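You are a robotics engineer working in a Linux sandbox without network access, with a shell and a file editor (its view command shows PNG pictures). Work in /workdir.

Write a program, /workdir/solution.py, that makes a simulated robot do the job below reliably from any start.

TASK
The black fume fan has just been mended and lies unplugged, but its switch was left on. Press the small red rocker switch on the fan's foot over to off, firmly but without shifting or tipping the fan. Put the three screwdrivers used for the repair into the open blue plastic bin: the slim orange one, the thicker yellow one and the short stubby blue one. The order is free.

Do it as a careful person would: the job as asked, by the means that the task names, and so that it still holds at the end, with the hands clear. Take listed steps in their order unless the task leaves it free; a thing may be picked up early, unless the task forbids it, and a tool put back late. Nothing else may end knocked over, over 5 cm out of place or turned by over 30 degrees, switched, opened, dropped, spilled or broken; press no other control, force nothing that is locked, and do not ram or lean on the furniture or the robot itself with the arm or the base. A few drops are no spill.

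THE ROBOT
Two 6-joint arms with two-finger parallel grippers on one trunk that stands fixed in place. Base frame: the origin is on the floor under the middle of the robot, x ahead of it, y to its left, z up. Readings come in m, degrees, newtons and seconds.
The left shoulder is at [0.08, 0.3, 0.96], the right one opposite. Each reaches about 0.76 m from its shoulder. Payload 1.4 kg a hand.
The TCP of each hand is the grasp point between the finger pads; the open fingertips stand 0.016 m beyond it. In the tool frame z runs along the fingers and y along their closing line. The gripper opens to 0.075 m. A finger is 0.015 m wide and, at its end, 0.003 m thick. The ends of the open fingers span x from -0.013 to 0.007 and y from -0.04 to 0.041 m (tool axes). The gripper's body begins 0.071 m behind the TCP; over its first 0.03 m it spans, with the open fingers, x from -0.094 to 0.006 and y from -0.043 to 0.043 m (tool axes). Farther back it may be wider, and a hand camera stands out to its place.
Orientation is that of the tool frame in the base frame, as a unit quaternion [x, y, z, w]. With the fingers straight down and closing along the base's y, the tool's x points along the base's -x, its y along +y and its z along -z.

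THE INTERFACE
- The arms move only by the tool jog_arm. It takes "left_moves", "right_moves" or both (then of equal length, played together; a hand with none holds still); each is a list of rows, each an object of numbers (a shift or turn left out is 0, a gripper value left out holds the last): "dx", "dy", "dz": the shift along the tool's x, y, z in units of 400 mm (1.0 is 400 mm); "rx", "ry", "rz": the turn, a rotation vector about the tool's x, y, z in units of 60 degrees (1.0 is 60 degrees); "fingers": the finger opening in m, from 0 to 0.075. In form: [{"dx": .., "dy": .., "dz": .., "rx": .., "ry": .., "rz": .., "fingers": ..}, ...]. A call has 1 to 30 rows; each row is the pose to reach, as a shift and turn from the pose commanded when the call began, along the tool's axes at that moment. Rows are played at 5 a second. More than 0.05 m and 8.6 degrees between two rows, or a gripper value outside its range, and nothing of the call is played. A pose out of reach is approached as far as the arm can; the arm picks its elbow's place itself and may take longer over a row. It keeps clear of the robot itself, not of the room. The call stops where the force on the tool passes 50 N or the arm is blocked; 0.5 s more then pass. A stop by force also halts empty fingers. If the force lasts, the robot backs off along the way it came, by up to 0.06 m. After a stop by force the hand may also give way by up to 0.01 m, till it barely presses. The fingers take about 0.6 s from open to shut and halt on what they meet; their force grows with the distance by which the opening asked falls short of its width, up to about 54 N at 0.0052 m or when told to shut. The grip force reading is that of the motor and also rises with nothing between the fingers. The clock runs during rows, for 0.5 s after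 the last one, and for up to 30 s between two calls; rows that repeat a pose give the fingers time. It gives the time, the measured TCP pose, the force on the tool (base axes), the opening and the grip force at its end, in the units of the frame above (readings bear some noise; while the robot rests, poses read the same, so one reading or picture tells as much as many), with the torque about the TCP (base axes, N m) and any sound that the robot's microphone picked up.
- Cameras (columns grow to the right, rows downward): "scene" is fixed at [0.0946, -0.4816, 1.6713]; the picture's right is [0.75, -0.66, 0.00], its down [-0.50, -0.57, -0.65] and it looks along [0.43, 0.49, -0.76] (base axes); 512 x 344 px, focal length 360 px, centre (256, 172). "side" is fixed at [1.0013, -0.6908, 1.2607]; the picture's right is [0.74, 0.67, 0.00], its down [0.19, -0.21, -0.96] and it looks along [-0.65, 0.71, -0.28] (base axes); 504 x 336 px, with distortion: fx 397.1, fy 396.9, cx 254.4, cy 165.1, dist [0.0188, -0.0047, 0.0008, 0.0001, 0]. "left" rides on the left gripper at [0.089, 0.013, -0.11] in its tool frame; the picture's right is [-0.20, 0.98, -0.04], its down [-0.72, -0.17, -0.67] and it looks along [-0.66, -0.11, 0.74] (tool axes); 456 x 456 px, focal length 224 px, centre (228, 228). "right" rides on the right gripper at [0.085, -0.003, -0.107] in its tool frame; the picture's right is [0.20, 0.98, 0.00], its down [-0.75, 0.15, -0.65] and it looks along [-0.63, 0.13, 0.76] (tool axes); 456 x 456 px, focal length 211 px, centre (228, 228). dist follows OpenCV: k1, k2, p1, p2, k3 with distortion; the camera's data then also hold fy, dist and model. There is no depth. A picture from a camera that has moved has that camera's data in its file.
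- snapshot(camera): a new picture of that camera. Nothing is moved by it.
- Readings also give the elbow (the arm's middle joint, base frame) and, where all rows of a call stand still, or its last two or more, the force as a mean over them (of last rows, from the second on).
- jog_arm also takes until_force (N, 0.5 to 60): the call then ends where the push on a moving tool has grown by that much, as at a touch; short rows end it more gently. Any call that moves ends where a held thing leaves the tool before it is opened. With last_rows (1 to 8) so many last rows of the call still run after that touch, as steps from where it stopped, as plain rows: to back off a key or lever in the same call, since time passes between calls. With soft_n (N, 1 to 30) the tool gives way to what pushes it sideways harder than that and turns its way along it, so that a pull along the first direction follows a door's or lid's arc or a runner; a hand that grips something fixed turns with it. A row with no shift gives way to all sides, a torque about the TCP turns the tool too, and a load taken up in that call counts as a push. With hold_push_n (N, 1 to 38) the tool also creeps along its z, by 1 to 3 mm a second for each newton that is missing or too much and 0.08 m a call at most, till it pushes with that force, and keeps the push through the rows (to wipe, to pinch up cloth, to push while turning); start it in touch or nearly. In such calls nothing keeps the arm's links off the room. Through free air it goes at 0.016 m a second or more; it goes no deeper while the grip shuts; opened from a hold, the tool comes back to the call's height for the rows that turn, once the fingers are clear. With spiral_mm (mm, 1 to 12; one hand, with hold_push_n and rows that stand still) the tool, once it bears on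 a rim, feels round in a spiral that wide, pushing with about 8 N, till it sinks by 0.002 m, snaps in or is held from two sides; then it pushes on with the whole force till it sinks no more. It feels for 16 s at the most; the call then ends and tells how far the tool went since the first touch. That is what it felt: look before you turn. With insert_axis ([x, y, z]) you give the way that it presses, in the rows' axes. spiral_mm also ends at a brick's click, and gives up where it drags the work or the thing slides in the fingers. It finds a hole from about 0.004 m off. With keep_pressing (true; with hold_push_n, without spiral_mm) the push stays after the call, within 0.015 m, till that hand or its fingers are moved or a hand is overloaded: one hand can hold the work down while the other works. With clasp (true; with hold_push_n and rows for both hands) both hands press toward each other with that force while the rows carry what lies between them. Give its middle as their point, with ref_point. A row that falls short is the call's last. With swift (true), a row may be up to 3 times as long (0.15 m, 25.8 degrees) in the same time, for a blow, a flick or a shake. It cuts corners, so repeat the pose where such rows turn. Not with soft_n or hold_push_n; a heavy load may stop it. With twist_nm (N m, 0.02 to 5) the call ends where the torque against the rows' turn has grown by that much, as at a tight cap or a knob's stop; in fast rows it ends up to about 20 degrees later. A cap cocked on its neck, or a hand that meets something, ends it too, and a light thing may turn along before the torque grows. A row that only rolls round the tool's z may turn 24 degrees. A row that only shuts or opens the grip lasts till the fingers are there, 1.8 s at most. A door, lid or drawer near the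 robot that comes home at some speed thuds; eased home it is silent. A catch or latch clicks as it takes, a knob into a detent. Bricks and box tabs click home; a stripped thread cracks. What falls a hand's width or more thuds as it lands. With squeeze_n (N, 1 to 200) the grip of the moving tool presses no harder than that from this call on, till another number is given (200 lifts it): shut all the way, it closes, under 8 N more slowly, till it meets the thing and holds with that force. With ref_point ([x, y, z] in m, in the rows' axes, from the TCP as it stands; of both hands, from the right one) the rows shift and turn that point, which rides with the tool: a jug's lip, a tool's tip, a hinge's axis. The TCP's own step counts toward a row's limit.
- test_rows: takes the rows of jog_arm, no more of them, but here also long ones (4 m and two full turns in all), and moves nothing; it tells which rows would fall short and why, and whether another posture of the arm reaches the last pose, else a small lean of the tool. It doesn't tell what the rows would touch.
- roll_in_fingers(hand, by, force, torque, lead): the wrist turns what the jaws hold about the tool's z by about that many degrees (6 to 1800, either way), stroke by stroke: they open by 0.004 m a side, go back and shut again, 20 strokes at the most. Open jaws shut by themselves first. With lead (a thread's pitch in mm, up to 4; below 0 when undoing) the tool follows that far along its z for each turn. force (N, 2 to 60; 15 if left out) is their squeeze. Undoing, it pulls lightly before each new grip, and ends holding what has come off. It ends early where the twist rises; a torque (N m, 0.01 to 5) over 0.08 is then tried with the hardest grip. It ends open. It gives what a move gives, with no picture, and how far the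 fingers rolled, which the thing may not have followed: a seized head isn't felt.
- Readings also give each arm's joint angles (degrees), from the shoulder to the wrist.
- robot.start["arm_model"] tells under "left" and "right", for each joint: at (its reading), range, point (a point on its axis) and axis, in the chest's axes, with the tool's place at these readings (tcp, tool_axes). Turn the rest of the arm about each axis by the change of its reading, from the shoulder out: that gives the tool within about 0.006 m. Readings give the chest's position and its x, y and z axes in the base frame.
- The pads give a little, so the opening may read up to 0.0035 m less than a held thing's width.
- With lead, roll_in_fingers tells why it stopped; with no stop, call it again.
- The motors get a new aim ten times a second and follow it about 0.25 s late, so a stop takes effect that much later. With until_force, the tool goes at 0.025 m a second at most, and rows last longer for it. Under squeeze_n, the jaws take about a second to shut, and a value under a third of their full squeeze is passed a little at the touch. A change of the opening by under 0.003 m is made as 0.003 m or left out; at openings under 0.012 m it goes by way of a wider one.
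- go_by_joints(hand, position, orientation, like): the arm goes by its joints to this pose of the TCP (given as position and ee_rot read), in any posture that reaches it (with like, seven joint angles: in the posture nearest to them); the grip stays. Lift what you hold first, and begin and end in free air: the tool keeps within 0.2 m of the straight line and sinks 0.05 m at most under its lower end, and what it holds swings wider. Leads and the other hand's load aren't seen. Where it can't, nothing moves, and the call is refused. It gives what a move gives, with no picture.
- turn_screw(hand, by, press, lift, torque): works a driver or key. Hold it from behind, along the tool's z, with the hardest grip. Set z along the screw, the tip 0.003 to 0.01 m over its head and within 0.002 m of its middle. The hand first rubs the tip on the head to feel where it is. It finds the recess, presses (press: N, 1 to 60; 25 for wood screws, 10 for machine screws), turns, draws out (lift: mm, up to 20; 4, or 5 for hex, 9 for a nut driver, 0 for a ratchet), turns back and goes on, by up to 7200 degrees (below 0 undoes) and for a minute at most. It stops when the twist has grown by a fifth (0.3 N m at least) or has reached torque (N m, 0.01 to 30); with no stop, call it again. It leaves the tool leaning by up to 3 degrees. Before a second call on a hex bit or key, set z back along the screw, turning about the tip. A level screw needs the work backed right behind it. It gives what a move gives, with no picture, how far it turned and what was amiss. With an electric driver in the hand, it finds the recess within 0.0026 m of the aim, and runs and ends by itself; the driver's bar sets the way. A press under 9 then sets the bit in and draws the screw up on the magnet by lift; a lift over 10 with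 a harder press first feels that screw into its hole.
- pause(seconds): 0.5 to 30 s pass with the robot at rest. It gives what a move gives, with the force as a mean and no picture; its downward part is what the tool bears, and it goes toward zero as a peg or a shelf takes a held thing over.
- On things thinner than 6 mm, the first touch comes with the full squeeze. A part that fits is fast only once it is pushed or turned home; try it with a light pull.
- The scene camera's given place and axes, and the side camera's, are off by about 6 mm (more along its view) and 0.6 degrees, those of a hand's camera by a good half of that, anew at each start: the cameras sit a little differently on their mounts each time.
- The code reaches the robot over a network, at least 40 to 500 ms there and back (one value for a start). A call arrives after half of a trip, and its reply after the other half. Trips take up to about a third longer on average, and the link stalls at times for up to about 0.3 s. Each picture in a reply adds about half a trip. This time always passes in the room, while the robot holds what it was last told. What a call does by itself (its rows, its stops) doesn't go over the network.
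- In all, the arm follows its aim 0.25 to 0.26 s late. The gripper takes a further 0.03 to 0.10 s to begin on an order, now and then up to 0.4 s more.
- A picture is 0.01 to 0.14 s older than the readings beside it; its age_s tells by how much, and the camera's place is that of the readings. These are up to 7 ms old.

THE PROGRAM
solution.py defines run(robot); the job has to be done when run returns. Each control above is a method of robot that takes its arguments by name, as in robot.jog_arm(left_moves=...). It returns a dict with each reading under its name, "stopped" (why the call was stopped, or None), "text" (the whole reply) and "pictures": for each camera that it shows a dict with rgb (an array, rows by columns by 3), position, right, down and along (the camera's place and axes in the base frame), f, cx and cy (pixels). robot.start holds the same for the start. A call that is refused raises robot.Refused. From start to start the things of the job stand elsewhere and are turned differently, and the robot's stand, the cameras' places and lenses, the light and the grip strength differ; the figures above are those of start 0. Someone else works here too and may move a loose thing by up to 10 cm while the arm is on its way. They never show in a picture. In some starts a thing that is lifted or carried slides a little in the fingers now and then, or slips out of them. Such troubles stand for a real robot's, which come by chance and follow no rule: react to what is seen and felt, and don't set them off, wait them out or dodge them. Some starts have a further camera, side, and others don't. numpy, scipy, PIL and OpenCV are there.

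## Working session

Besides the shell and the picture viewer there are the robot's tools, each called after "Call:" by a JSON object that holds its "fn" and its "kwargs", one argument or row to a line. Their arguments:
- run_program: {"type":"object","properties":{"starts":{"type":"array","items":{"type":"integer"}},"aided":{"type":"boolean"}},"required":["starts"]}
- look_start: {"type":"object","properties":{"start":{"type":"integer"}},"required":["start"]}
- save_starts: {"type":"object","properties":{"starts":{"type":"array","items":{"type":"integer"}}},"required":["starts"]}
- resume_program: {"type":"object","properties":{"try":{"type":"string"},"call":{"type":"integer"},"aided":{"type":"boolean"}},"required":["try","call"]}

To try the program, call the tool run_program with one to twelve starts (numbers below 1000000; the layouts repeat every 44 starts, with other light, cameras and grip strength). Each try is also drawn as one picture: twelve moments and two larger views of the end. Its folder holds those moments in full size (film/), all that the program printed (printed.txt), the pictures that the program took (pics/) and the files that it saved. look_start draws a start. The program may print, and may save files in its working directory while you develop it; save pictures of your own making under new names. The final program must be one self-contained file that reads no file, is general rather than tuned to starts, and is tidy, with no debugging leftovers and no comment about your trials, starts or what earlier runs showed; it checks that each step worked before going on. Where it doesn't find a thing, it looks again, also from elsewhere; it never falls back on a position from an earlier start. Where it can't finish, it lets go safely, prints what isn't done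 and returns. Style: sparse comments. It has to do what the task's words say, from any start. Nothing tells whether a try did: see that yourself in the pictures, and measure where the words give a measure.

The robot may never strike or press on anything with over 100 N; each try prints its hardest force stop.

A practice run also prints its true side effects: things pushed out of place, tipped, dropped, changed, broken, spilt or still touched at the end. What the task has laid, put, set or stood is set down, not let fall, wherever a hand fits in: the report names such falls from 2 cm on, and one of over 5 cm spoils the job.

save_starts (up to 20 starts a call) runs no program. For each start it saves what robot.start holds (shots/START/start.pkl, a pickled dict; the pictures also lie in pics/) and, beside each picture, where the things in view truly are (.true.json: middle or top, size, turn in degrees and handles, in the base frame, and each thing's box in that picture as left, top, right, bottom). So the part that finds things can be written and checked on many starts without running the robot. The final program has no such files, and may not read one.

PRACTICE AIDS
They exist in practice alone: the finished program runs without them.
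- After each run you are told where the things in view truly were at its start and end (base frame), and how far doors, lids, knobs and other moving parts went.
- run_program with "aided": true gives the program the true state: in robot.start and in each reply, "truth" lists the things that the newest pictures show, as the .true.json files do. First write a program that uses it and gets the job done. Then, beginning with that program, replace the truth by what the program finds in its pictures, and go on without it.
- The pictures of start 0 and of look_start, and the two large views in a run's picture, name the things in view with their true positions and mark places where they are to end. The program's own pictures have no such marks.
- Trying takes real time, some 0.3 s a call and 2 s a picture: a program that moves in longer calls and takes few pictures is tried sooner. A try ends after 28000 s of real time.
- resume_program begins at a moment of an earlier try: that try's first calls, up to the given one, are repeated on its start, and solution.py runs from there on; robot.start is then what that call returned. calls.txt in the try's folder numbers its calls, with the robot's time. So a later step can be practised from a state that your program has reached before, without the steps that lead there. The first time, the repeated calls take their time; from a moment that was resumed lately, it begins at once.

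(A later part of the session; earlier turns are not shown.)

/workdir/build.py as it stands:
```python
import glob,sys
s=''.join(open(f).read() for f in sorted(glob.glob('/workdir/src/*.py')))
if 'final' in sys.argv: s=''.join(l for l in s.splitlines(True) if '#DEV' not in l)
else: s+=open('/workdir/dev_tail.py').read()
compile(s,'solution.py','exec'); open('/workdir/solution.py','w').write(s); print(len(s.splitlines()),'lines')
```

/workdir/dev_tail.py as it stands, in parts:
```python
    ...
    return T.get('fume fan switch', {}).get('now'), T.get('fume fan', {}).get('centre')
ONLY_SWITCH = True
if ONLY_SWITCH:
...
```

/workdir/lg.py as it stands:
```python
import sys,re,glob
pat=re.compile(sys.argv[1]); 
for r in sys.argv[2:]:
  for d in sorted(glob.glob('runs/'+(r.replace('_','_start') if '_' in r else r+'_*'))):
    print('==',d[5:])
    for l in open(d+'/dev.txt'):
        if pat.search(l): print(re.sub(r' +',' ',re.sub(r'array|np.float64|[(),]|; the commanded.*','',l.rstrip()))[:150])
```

Call:
{"fn": "run_program", "kwargs": {
  "starts": [35000,18,7,76,22,19060,7054,20074],
  "aided": true
}}

```text
start 35000: the program ran to its end; ended at 81 s after 47 calls; force stops 0; side effects: none; picture: runs/045_start35000/film.png
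truly, at the start (base frame, m): fume fan switch middle [0.584, 0.171, 0.889], turned to 12.0 degrees (shut -12.0, open 12.0); fume fan middle [0.618, 0.217, 0.938], turned -89.0 degrees; flat screwdriver middle [0.546, 0.01, 0.87], turned 1.0 degrees; knob bin middle [0.504, -0.304, 0.923], turned 166.0 degrees; stubby screwdriver middle [0.521, 0.113, 0.88], turned 71.0 degrees; cross-head screwdriver middle [0.648, -0.084, 0.877], turned 0.0 degrees; skirted knob middle [0.466, -0.312, 0.875], turned -178.0 degrees; dome knob middle [0.48, -0.264, 0.877], turned 41.0 degrees; dome knob middle [0.501, -0.322, 0.877], turned 135.0 degrees; barrel knob middle [0.509, -0.28, 0.874], turned -6.0 degrees; barrel knob middle [0.532, -0.321, 0.874], turned 88.0 degrees; skirted knob middle [0.543, -0.286, 0.875], turned -53.0 degrees; fume fan plug middle [0.639, 0.36, 0.882], turned -107.0 degrees; fume fan cord middle [0.672, 0.292, 0.924]; roll of copper tape middle [0.78, 0.162, 0.888], turned -118.0 degrees; spare pickup middle [0.823, 0.284, 0.872], turned -57.0 degrees
truly, at the end (base frame, m): fume fan switch middle [0.583, 0.172, 0.889], turned to -12.0 degrees (shut -12.0, open 12.0); fume fan middle [0.617, 0.218, 0.938], turned -90.0 degrees; flat screwdriver middle [0.546, 0.01, 0.87], turned 1.0 degrees; knob bin middle [0.504, -0.304, 0.923], turned 166.0 degrees; stubby screwdriver middle [0.521, 0.113, 0.88], turned 71.0 degrees; cross-head screwdriver middle [0.648, -0.084, 0.877], turned 0.0 degrees; skirted knob middle [0.466, -0.312, 0.875], turned -178.0 degrees; dome knob middle [0.48, -0.264, 0.877], turned 41.0 degrees; dome knob middle [0.501, -0.322, 0.877], turned 135.0 degrees; barrel knob middle [0.509, -0.28, 0.874], turned -6.0 degrees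; barrel knob middle [0.532, -0.321, 0.874], turned 88.0 degrees; skirted knob middle [0.543, -0.286, 0.875], turned -53.0 degrees; fan rotor middle [0.617, 0.218, 0.944], turned to 0.5 degrees (shut 0.0, open 360.0); fume fan plug middle [0.638, 0.36, 0.882], turned -107.0 degrees; fume fan cord middle [0.67, 0.292, 0.924]
truly, parts that move: fume fan switch turns from -12 (shut) to 12 (open) degrees: 12 at the start, -12 to 12 on the way, -12 at the end; fan rotor turns from 0 (shut) to 360 (open) degrees: 0 at the start, 0 to 0.6 on the way, 0.5 at the end

start 18: the program ran to its end; ended at 90 s after 50 calls; force stops 0; side effects: none; picture: runs/045_start18/film.png
truly, at the start (base frame, m): fume fan middle [0.562, 0.202, 0.825], turned -94.0 degrees; flat screwdriver middle [0.705, 0.051, 0.761], turned -9.0 degrees; knob bin middle [0.503, -0.375, 0.808], turned 77.0 degrees; stubby screwdriver middle [0.558, 0.081, 0.77], turned 163.0 degrees; cross-head screwdriver middle [0.615, -0.123, 0.764], turned -3.0 degrees; skirted knob middle [0.494, -0.337, 0.764], turned 93.0 degrees; dome knob middle [0.485, -0.373, 0.766], turned 46.0 degrees; barrel knob middle [0.486, -0.405, 0.763], turned -1.0 degrees; dome knob middle [0.541, -0.35, 0.766], turned -48.0 degrees; barrel knob middle [0.526, -0.379, 0.763], turned -95.0 degrees; fan rotor middle [0.562, 0.202, 0.832], turned to -0.0 degrees (shut 0.0, open 360.0); skirted knob middle [0.521, -0.415, 0.764], turned -142.0 degrees; skirted knob middle [0.573, -0.387, 0.764], turned 124.0 degrees; barrel knob middle [0.584, -0.36, 0.763], turned 171.0 degrees; dome knob middle [0.558, -0.426, 0.766], turned 77.0 degrees; fume fan plug middle [0.627, 0.305, 0.775], turned -93.0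 degrees
truly, at the end (base frame, m): fume fan switch middle [0.527, 0.155, 0.779], turned to -12.0 degrees (shut -12.0, open 12.0); fume fan middle [0.562, 0.202, 0.825], turned -94.0 degrees; flat screwdriver middle [0.705, 0.051, 0.761], turned -9.0 degrees; knob bin middle [0.503, -0.375, 0.808], turned 77.0 degrees; stubby screwdriver middle [0.558, 0.081, 0.77], turned 163.0 degrees; cross-head screwdriver middle [0.615, -0.123, 0.764], turned -3.0 degrees; dome knob middle [0.485, -0.373, 0.766], turned 46.0 degrees; barrel knob middle [0.486, -0.405, 0.763], turned -1.0 degrees; skirted knob middle [0.494, -0.337, 0.764], turned 93.0 degrees; fan rotor middle [0.562, 0.202, 0.832], turned to -0.0 degrees (shut 0.0, open 360.0); barrel knob middle [0.526, -0.379, 0.763], turned -95.0 degrees; skirted knob middle [0.521, -0.415, 0.764], turned -142.0 degrees; dome knob middle [0.541, -0.35, 0.766], turned -48.0 degrees; dome knob middle [0.558, -0.426, 0.766], turned 77.0 degrees
truly, parts that move: fan rotor turns from 0 (shut) to 360 (open) degrees: -0 at the start, -0 to -0 on the way, -0 at the end; fume fan switch turns from -12 (shut) to 12 (open) degrees: 12 at the start, -12 to 12 on the way, -12 at the end

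start 7: the program ran to its end; ended at 88 s after 46 calls; force stops 0; side effects: none; picture: runs/045_start7/film.png
truly, at the start (base frame, m): fume fan switch middle [0.52, 0.135, 0.78], turned to 12.0 degrees (shut -12.0, open 12.0); fume fan middle [0.557, 0.179, 0.828], turned -92.0 degrees; flat screwdriver middle [0.616, 0.011, 0.76], turned 5.0 degrees; knob bin middle [0.51, -0.401, 0.808], turned -101.0 degrees; stubby screwdriver middle [0.472, -0.004, 0.769], turned -155.0 degrees; cross-head screwdriver middle [0.601, -0.092, 0.766], turned 3.0 degrees; dome knob middle [0.452, -0.351, 0.765], turned -101.0 degrees; skirted knob middle [0.438, -0.391, 0.763], turned -54.0 degrees; skirted knob middle [0.49, -0.361, 0.763], turned 40.0 degrees; barrel knob middle [0.428, -0.419, 0.763], turned -7.0 degrees; barrel knob middle [0.486, -0.397, 0.763], turned 87.0 degrees; dome knob middle [0.472, -0.428, 0.765], turned 134.0 degrees; barrel knob middle [0.526, -0.37, 0.763], turned -179.0 degrees; fume fan plug middle [0.557, 0.313, 0.77], turned -83.0 degrees; dome knob middle [0.529, -0.402, 0.765], turned -132.0 degrees; fan rotor middle [0.557, 0.179, 0.835], turned to 0.1 degrees (shut 0.0, open 360.0)
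truly, at the end (base frame, m): fume fan switch middle [0.523, 0.134, 0.78], turned to -12.0 degrees (shut -12.0, open 12.0); fume fan middle [0.558, 0.18, 0.828], turned -91.0 degrees; flat screwdriver middle [0.616, 0.011, 0.76], turned 5.0 degrees; knob bin middle [0.51, -0.401, 0.808], turned -101.0 degrees; stubby screwdriver middle [0.472, -0.004, 0.769], turned -155.0 degrees; cross-head screwdriver middle [0.601, -0.092, 0.766], turned 3.0 degrees; skirted knob middle [0.438, -0.391, 0.763], turned -54.0 degrees; dome knob middle [0.452, -0.351, 0.765], turned -101.0 degrees; dome knob middle [0.472, -0.428, 0.765], turned 134.0 degrees; barrel knob middle [0.486, -0.397, 0.763], turned 87.0 degrees; skirted knob middle [0.49, -0.361, 0.763], turned 40.0 degrees; barrel knob middle [0.526, -0.37, 0.763], turned -179.0 degrees; dome knob middle [0.529, -0.402, 0.765], turned -132.0 degrees; skirted knob middle [0.52, -0.439, 0.763], turned -85.0 degrees; fan rotor middle [0.558, 0.18, 0.835], turned to 0.4 degrees (shut 0.0, open 360.0); fume fan plug middle [0.557, 0.314, 0.77], turned -83.0 degrees
truly, parts that move: fume fan switch turns from -12 (shut) to 12 (open) degrees: 12 at the start, -12 to 12 on the way, -12 at the end; fan rotor turns from 0 (shut) to 360 (open) degrees: 0.1 at the start, 0.1 to 0.4 on the way, 0.4 at the end

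start 76: the program ran to its end; ended at 80 s after 46 calls; force stops 0; side effects: none; picture: runs/045_start76/film.png
truly, at the start (base frame, m): fume fan middle [0.594, 0.179, 0.865], turned -94.0 degrees; flat screwdriver middle [0.706, 0.01, 0.799], turned 84.0 degrees; knob bin middle [0.508, -0.362, 0.845], turned 29.0 degrees; stubby screwdriver middle [0.451, 0.063, 0.807], turned -100.0 degrees; cross-head screwdriver middle [0.64, -0.127, 0.805], turned -4.0 degrees; barrel knob middle [0.476, -0.368, 0.801], turned -49.0 degrees; dome knob middle [0.498, -0.348, 0.804], turned -2.0 degrees; skirted knob middle [0.491, -0.398, 0.801], turned 170.0 degrees; fan rotor middle [0.594, 0.179, 0.872], turned to 0.0 degrees (shut 0.0, open 360.0); skirted knob middle [0.53, -0.332, 0.801], turned 45.0 degrees; barrel knob middle [0.519, -0.38, 0.801], turned -143.0 degrees; dome knob middle [0.505, -0.43, 0.804], turned 29.0 degrees; dome knob middle [0.549, -0.372, 0.804], turned -96.0 degrees; fume fan cord middle [0.653, 0.244, 0.837]; fume fan plug middle [0.659, 0.288, 0.811], turned -94.0 degrees; skirted knob middle [0.542, -0.417, 0.801], turned 76.0 degrees
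truly, at the end (base frame, m): fume fan switch middle [0.556, 0.136, 0.817], turned to -12.0 degrees (shut -12.0, open 12.0); fume fan middle [0.594, 0.179, 0.865], turned -94.0 degrees; flat screwdriver middle [0.706, 0.01, 0.799], turned 84.0 degrees; knob bin middle [0.508, -0.362, 0.845], turned 29.0 degrees; stubby screwdriver middle [0.451, 0.063, 0.807], turned -100.0 degrees; cross-head screwdriver middle [0.64, -0.127, 0.805], turned -4.0 degrees; barrel knob middle [0.476, -0.368, 0.801], turned -49.0 degrees; dome knob middle [0.498, -0.348, 0.804], turned -2.0 degrees; skirted knob middle [0.491, -0.398, 0.801], turned 170.0 degrees; dome knob middle [0.505, -0.43, 0.804], turned 29.0 degrees; barrel knob middle [0.519, -0.38, 0.801], turned -143.0 degrees; skirted knob middle [0.53, -0.332, 0.801], turned 45.0 degrees; dome knob middle [0.549, -0.372, 0.804], turned -96.0 degrees; skirted knob middle [0.542, -0.417, 0.801], turned 76.0 degrees; barrel knob middle [0.568, -0.407, 0.801], turned 123.0 degrees; fan rotor middle [0.593, 0.179, 0.872], turned to 0.0 degrees (shut 0.0, open 360.0)
truly, parts that move: fan rotor turns from 0 (shut) to 360 (open) degrees: 0 at the start, 0 to 0 on the way, 0 at the end; fume fan switch turns from -12 (shut) to 12 (open) degrees: 12 at the start, -12 to 12 on the way, -12 at the end

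start 22: the program ran to its end; ended at 71 s after 45 calls; force stops 0; side effects: none; picture: runs/045_start22/film.png
truly, at the start (base frame, m): fume fan switch middle [0.51, 0.13, 0.767], turned to 12.0 degrees (shut -12.0, open 12.0); fume fan middle [0.547, 0.172, 0.813], turned -95.0 degrees; flat screwdriver middle [0.463, -0.004, 0.748], turned 110.0 degrees; knob bin middle [0.492, -0.356, 0.795], turned 55.0 degrees; stubby screwdriver middle [0.573, -0.048, 0.757], turned 32.0 degrees; cross-head screwdriver middle [0.619, -0.116, 0.754], turned -3.0 degrees; dome knob middle [0.477, -0.347, 0.754], turned 24.0 degrees; skirted knob middle [0.498, -0.319, 0.752], turned 71.0 degrees; barrel knob middle [0.466, -0.376, 0.751], turned -23.0 degrees; barrel knob middle [0.51, -0.368, 0.751], turned -117.0 degrees; skirted knob middle [0.493, -0.397, 0.752], turned -164.0 degrees; dome knob middle [0.534, -0.347, 0.754], turned -70.0 degrees; dome knob middle [0.522, -0.42, 0.754], turned 55.0 degrees; skirted knob middle [0.549, -0.391, 0.752], turned 102.0 degrees; barrel knob middle [0.568, -0.371, 0.751], turned 149.0 degrees; fume fan cord middle [0.631, 0.259, 0.783]
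truly, at the end (base frame, m): fume fan switch middle [0.51, 0.13, 0.767], turned to -12.0 degrees (shut -12.0, open 12.0); fume fan middle [0.547, 0.172, 0.813], turned -95.0 degrees; flat screwdriver middle [0.463, -0.004, 0.748], turned 110.0 degrees; knob bin middle [0.492, -0.356, 0.795], turned 55.0 degrees; stubby screwdriver middle [0.573, -0.048, 0.757], turned 32.0 degrees; cross-head screwdriver middle [0.619, -0.116, 0.754], turned -3.0 degrees; barrel knob middle [0.466, -0.376, 0.751], turned -23.0 degrees; dome knob middle [0.477, -0.347, 0.754], turned 24.0 degrees; skirted knob middle [0.498, -0.319, 0.752], turned 71.0 degrees; barrel knob middle [0.51, -0.368, 0.751], turned -117.0 degrees; dome knob middle [0.534, -0.347, 0.754], turned -70.0 degrees; fan rotor middle [0.547, 0.172, 0.819], turned to -0.1 degrees (shut 0.0, open 360.0); skirted knob middle [0.549, -0.391, 0.752], turned 102.0 degrees
truly, parts that move: fume fan switch turns from -12 (shut) to 12 (open) degrees: 12 at the start, -12 to 12 on the way, -12 at the end; fan rotor turns from 0 (shut) to 360 (open) degrees: -0.1 at the start, -0.1 to -0.1 on the way, -0.1 at the end

start 19060: the program ran to its end; ended at 95 s after 46 calls; force stops 0; side effects: none; picture: runs/045_start19060/film.png
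truly, at the start (base frame, m): fume fan switch middle [0.554, 0.163, 0.886], turned to 12.0 degrees (shut -12.0, open 12.0); fume fan middle [0.585, 0.215, 0.933], turned -87.0 degrees; flat screwdriver middle [0.652, 0.025, 0.868], turned 2.0 degrees; knob bin middle [0.54, -0.274, 0.922], turned 40.0 degrees; stubby screwdriver middle [0.431, 0.145, 0.878], turned -180.0 degrees; cross-head screwdriver middle [0.63, -0.092, 0.875], turned 3.0 degrees; barrel knob middle [0.509, -0.288, 0.871], turned -38.0 degrees; fume fan plug middle [0.597, 0.342, 0.881], turned -87.0 degrees; fan rotor middle [0.585, 0.215, 0.939], turned to 0.0 degrees (shut 0.0, open 360.0); dome knob middle [0.527, -0.262, 0.875], turned 9.0 degrees; skirted knob middle [0.53, -0.316, 0.872], turned -179.0 degrees; fume fan cord middle [0.625, 0.279, 0.911]; barrel knob middle [0.556, -0.291, 0.871], turned -132.0 degrees; skirted knob middle [0.557, -0.239, 0.872], turned 56.0 degrees; dome knob middle [0.586, -0.276, 0.875], turned -85.0 degrees; skirted knob middle [0.588, -0.325, 0.872], turned 87.0 degrees
truly, at the end (base frame, m): fume fan switch middle [0.553, 0.163, 0.886], turned to -12.0 degrees (shut -12.0, open 12.0); fume fan middle [0.584, 0.215, 0.933], turned -87.0 degrees; flat screwdriver middle [0.652, 0.025, 0.868], turned 2.0 degrees; knob bin middle [0.54, -0.274, 0.922], turned 40.0 degrees; stubby screwdriver middle [0.431, 0.145, 0.878], turned -180.0 degrees; cross-head screwdriver middle [0.63, -0.092, 0.875], turned 3.0 degrees; barrel knob middle [0.509, -0.288, 0.871], turned -38.0 degrees; skirted knob middle [0.53, -0.316, 0.872], turned -179.0 degrees; dome knob middle [0.527, -0.262, 0.875], turned 9.0 degrees; barrel knob middle [0.556, -0.291, 0.871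], turned -132.0 degrees; fan rotor middle [0.584, 0.215, 0.939], turned to 0.3 degrees (shut 0.0, open 360.0); skirted knob middle [0.557, -0.239, 0.872], turned 56.0 degrees; fume fan plug middle [0.597, 0.342, 0.881], turned -87.0 degrees; skirted knob middle [0.588, -0.325, 0.872], turned 87.0 degrees; dome knob middle [0.586, -0.276, 0.875], turned -85.0 degrees; fume fan cord middle [0.624, 0.279, 0.911]
truly, parts that move: fume fan switch turns from -12 (shut) to 12 (open) degrees: 12 at the start, -12 to 12 on the way, -12 at the end; fan rotor turns from 0 (shut) to 360 (open) degrees: 0 at the start, 0 to 0.3 on the way, 0.3 at the end

start 7054: the program ran to its end; ended at 77 s after 50 calls; force stops 0; side effects: none; picture: runs/045_start7054/film.png
truly, at the start (base frame, m): fume fan switch middle [0.604, 0.163, 0.801], turned to 12.0 degrees (shut -12.0, open 12.0); fume fan middle [0.636, 0.208, 0.846], turned -90.0 degrees; flat screwdriver middle [0.682, 0.037, 0.784], turned -116.0 degrees; knob bin middle [0.592, -0.279, 0.833], turned 2.0 degrees; stubby screwdriver middle [0.538, -0.023, 0.791], turned 25.0 degrees; cross-head screwdriver middle [0.699, -0.079, 0.79], turned 4.0 degrees; skirted knob middle [0.559, -0.305, 0.787], turned 143.0 degrees; dome knob middle [0.558, -0.341, 0.789], turned 2.0 degrees; barrel knob middle [0.56, -0.27, 0.787], turned -76.0 degrees; dome knob middle [0.59, -0.261, 0.789], turned -29.0 degrees; barrel knob middle [0.594, -0.301, 0.787], turned -170.0 degrees; skirted knob middle [0.598, -0.346, 0.787], turned 49.0 degrees; dome knob middle [0.625, -0.308, 0.789], turned -123.0 degrees; skirted knob middle [0.626, -0.261, 0.787], turned 18.0 degrees; barrel knob middle [0.626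, -0.35, 0.787], turned 96.0 degrees; fan rotor middle [0.636, 0.208, 0.852], turned to 0.0 degrees (shut 0.0, open 360.0)
truly, at the end (base frame, m): fume fan switch middle [0.604, 0.164, 0.801], turned to -12.0 degrees (shut -12.0, open 12.0); fume fan middle [0.636, 0.208, 0.846], turned -90.0 degrees; flat screwdriver middle [0.682, 0.037, 0.784], turned -116.0 degrees; knob bin middle [0.592, -0.279, 0.833], turned 2.0 degrees; stubby screwdriver middle [0.538, -0.023, 0.791], turned 25.0 degrees; cross-head screwdriver middle [0.699, -0.079, 0.79], turned 4.0 degrees; dome knob middle [0.558, -0.341, 0.789], turned 2.0 degrees; skirted knob middle [0.559, -0.305, 0.787], turned 143.0 degrees; barrel knob middle [0.56, -0.27, 0.787], turned -76.0 degrees
truly, parts that move: fume fan switch turns from -12 (shut) to 12 (open) degrees: 12 at the start, -12 to 12 on the way, -12 at the end; fan rotor turns from 0 (shut) to 360 (open) degrees: 0 at the start, 0 to 0 on the way, -0 at the end

start 20074: the program ran to its end; ended at 64 s after 41 calls; force stops 0; side effects: none; picture: runs/045_start20074/film.png
truly, at the start (base frame, m): fume fan switch middle [0.594, 0.153, 0.858], turned to 12.0 degrees (shut -12.0, open 12.0); fume fan middle [0.625, 0.202, 0.909], turned -82.0 degrees; flat screwdriver middle [0.529, 0.05, 0.837], turned -119.0 degrees; knob bin middle [0.641, -0.324, 0.887], turned -14.0 degrees; stubby screwdriver middle [0.511, 0.161, 0.846], turned -83.0 degrees; cross-head screwdriver middle [0.71, -0.05, 0.844], turned 7.0 degrees; fume fan plug middle [0.643, 0.332, 0.848], turned -76.0 degrees; fume fan cord middle [0.645, 0.287, 0.862]; fan rotor middle [0.625, 0.202, 0.916], turned to -0.0 degrees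 (shut 0.0, open 360.0); barrel knob middle [0.655, -0.399, 0.84], turned 80.0 degrees; skirted knob middle [0.679, -0.318, 0.84], turned 2.0 degrees; roll of copper tape middle [0.781, 0.215, 0.853], turned -74.0 degrees; preamp battery middle [0.828, 0.304, 0.838], turned 160.0 degrees
truly, at the end (base frame, m): fume fan switch middle [0.595, 0.154, 0.858], turned to -12.0 degrees (shut -12.0, open 12.0); fume fan middle [0.625, 0.202, 0.909], turned -82.0 degrees; flat screwdriver middle [0.529, 0.05, 0.837], turned -119.0 degrees; knob bin middle [0.641, -0.324, 0.887], turned -14.0 degrees; stubby screwdriver middle [0.511, 0.161, 0.846], turned -83.0 degrees; cross-head screwdriver middle [0.71, -0.05, 0.844], turned 7.0 degrees; fan rotor middle [0.625, 0.202, 0.916], turned to -0.0 degrees (shut 0.0, open 360.0); fume fan plug middle [0.643, 0.332, 0.848], turned -76.0 degrees; fume fan cord middle [0.644, 0.287, 0.862]
truly, parts that move: fume fan switch turns from -12 (shut) to 12 (open) degrees: 12 at the start, -12 to 12 on the way, -12 at the end; fan rotor turns from 0 (shut) to 360 (open) degrees: -0 at the start, -0 to -0 on the way, -0 at the end
```

```bash
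cd /workdir && python lg.py "rocker|ease|  up|stopped|FAILED" 045
```

```text
== 045_start18
[22] rocker 10 [16. 9.7 3. ] 0 12.0 [0.562 0.202 0.825]
[45] ease 24 [ 3.1 -3.7 -4.6] -12.0 [0.562 0.202 0.825]
[47] up [ 5.1 -3.8 17.4] [-2.4 1. -3.9] -12.0 [0.562 0.202 0.825]
[49] rocker -14 [16. 9.6 3. ] 1 -12.0 [0.562 0.202 0.825]
== 045_start19060
[22] rocker 17 [14.2 8.7 3. ] 0 12.0 [0.585 0.215 0.933]
[41] ease 33 [ 6.3 -3. -5. ] -12.0 [0.585 0.215 0.933]
[43] up [ 8.3 -2.9 17. ] [-2.9 1.7 -4.7] -12.0 [0.584 0.215 0.933]
[45] rocker -9 [14.2 8.7 3. ] 1 -12.0 [0.584 0.215 0.933]
== 045_start20074
[22] rocker 18 [17.7 8.1 3. ] 0 12.0 [0.625 0.202 0.909]
[38] up [ 2. 0.3 22. ] [-1.8 0.5 -5.5] -12.0 [0.625 0.202 0.909]
[40] rocker -11 [17.6 8. 2.9] 1 -12.0 [0.625 0.202 0.909]
== 045_start22
[22] rocker 13 [15.9 8.5 3. ] 0 12.0 [0.547 0.172 0.813]
[40] ease 20 [ 3.8 -3.8 -3.9] -12.0 [0.547 0.172 0.813]
[42] up [ 5.8 -4. 18.1] [-1.5 1.8 -3.5] -12.0 [0.547 0.172 0.813]
[44] rocker -14 [15.8 8.4 3. ] 1 -12.0 [0.547 0.172 0.813]
== 045_start35000
[22] rocker 13 [15.9 9. 3. ] 0 12.0 [0.618 0.217 0.938]
[42] ease 38 [ 8.6 -3.8 -5.9] -12.0 [0.62 0.217 0.938]
[44] up [10.6 -3.8 16.1] [ -4.6 1.1 -11.5] -12.0 [0.617 0.218 0.938]
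[46] rocker -10 [15.9 9.1 3. ] 1 -12.0 [0.617 0.218 0.938]
== 045_start7
[22] rocker 15 [16.6 9.3 3. ] 0 12.0 [0.557 0.179 0.828]
[41] ease 24 [ 6.3 -4. -4.4] -12.0 [0.558 0.18 0.828]
[43] up [ 8.3 -4.1 17.6] [-1.6 1. -2.9] -12.0 [0.558 0.18 0.828]
[45] rocker -11 [16.6 9.3 3. ] 1 -12.0 [0.558 0.18 0.828]
== 045_start7054
[22] rocker 19 [15.2 8.1 3. ] 0 12.0 [0.636 0.208 0.846]
[45] ease 14 [ 3.8 -3. -3.9] -12.0 [0.636 0.208 0.846]
[47] up [ 5.8 -3. 18.1] [-1. 0.2 -6.2] -12.0 [0.636 0.208 0.846]
[49] rocker -12 [15.2 8.1 3. ] 1 -12.0 [0.636 0.208 0.846]
== 045_start76
[22] rocker 15 [16. 8.6 3. ] 0 12.0 [0.594 0.179 0.865]
[41] ease 24 [ 5.7 -3.1 -4.9] -12.0 [0.594 0.179 0.865]
[43] up [ 7.7 -3.2 17.1] [-2.2 0.9 -5.3] -12.0 [0.594 0.179 0.865]
[45] rocker -10 [16. 8.6 3. ] 1 -12.0 [0.594 0.179 0.865]
```

```bash
cd /workdir && sed -i 's/^ONLY_SWITCH = True/ONLY_SWITCH = False/' dev_tail.py && python build.py final && python unused.py; awk 'length>120' solution.py; grep -nE "dev\(|dbg|DEV|tru\(|truth|open\(" solution.py; diff final_035.py solution.py; cp solution.py final_046.py; ls runs | grep -E "start(44001|48405|52809|57213|61618|66022|70427|74832|79237|83642)$"
```

```text
1739 lines
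name foot 100
name collar 445
name grip 446
name butt 465
name bin 523
name wall 527
name pivot 950
name RANGES 954
name across 1007
name drop 1011
name RANGES 1013
name RANGES 1054
undefined {'refusal'}
1528a1529,1537
>         if robot.clicks == clicks:
>             self.bear_down(arm, 0.4 * inward - UP)
>         # The fingertip may have slid behind the rocker, from where drawing it back would drag the fan along.
>         robot.slide(arm, *pressing_pose(arm.fingertip(arm.goal) + 0.022 * UP + 0.002 * inward, R))
>         return rocker
> 
>     def bear_down(self, arm, way):
>         """Push harder and harder till there is a click, then ease off."""
>         robot, clicks = self.robot, self.robot.clicks
1531,1534c1540,1544
<                 if robot.clicks == clicks:
<                     robot.push(arm, force * (0.4 * inward - UP))
<         robot.slide(arm, *pressing_pose(tip + 0.02 * UP - 0.003 * inward, R))
<         return rocker
---
>                 robot.push(arm, force * way)
>                 if robot.clicks > clicks:
>                     break
>             robot.push(arm, force / 4 * way)
>         arm.goal = arm.joints
```

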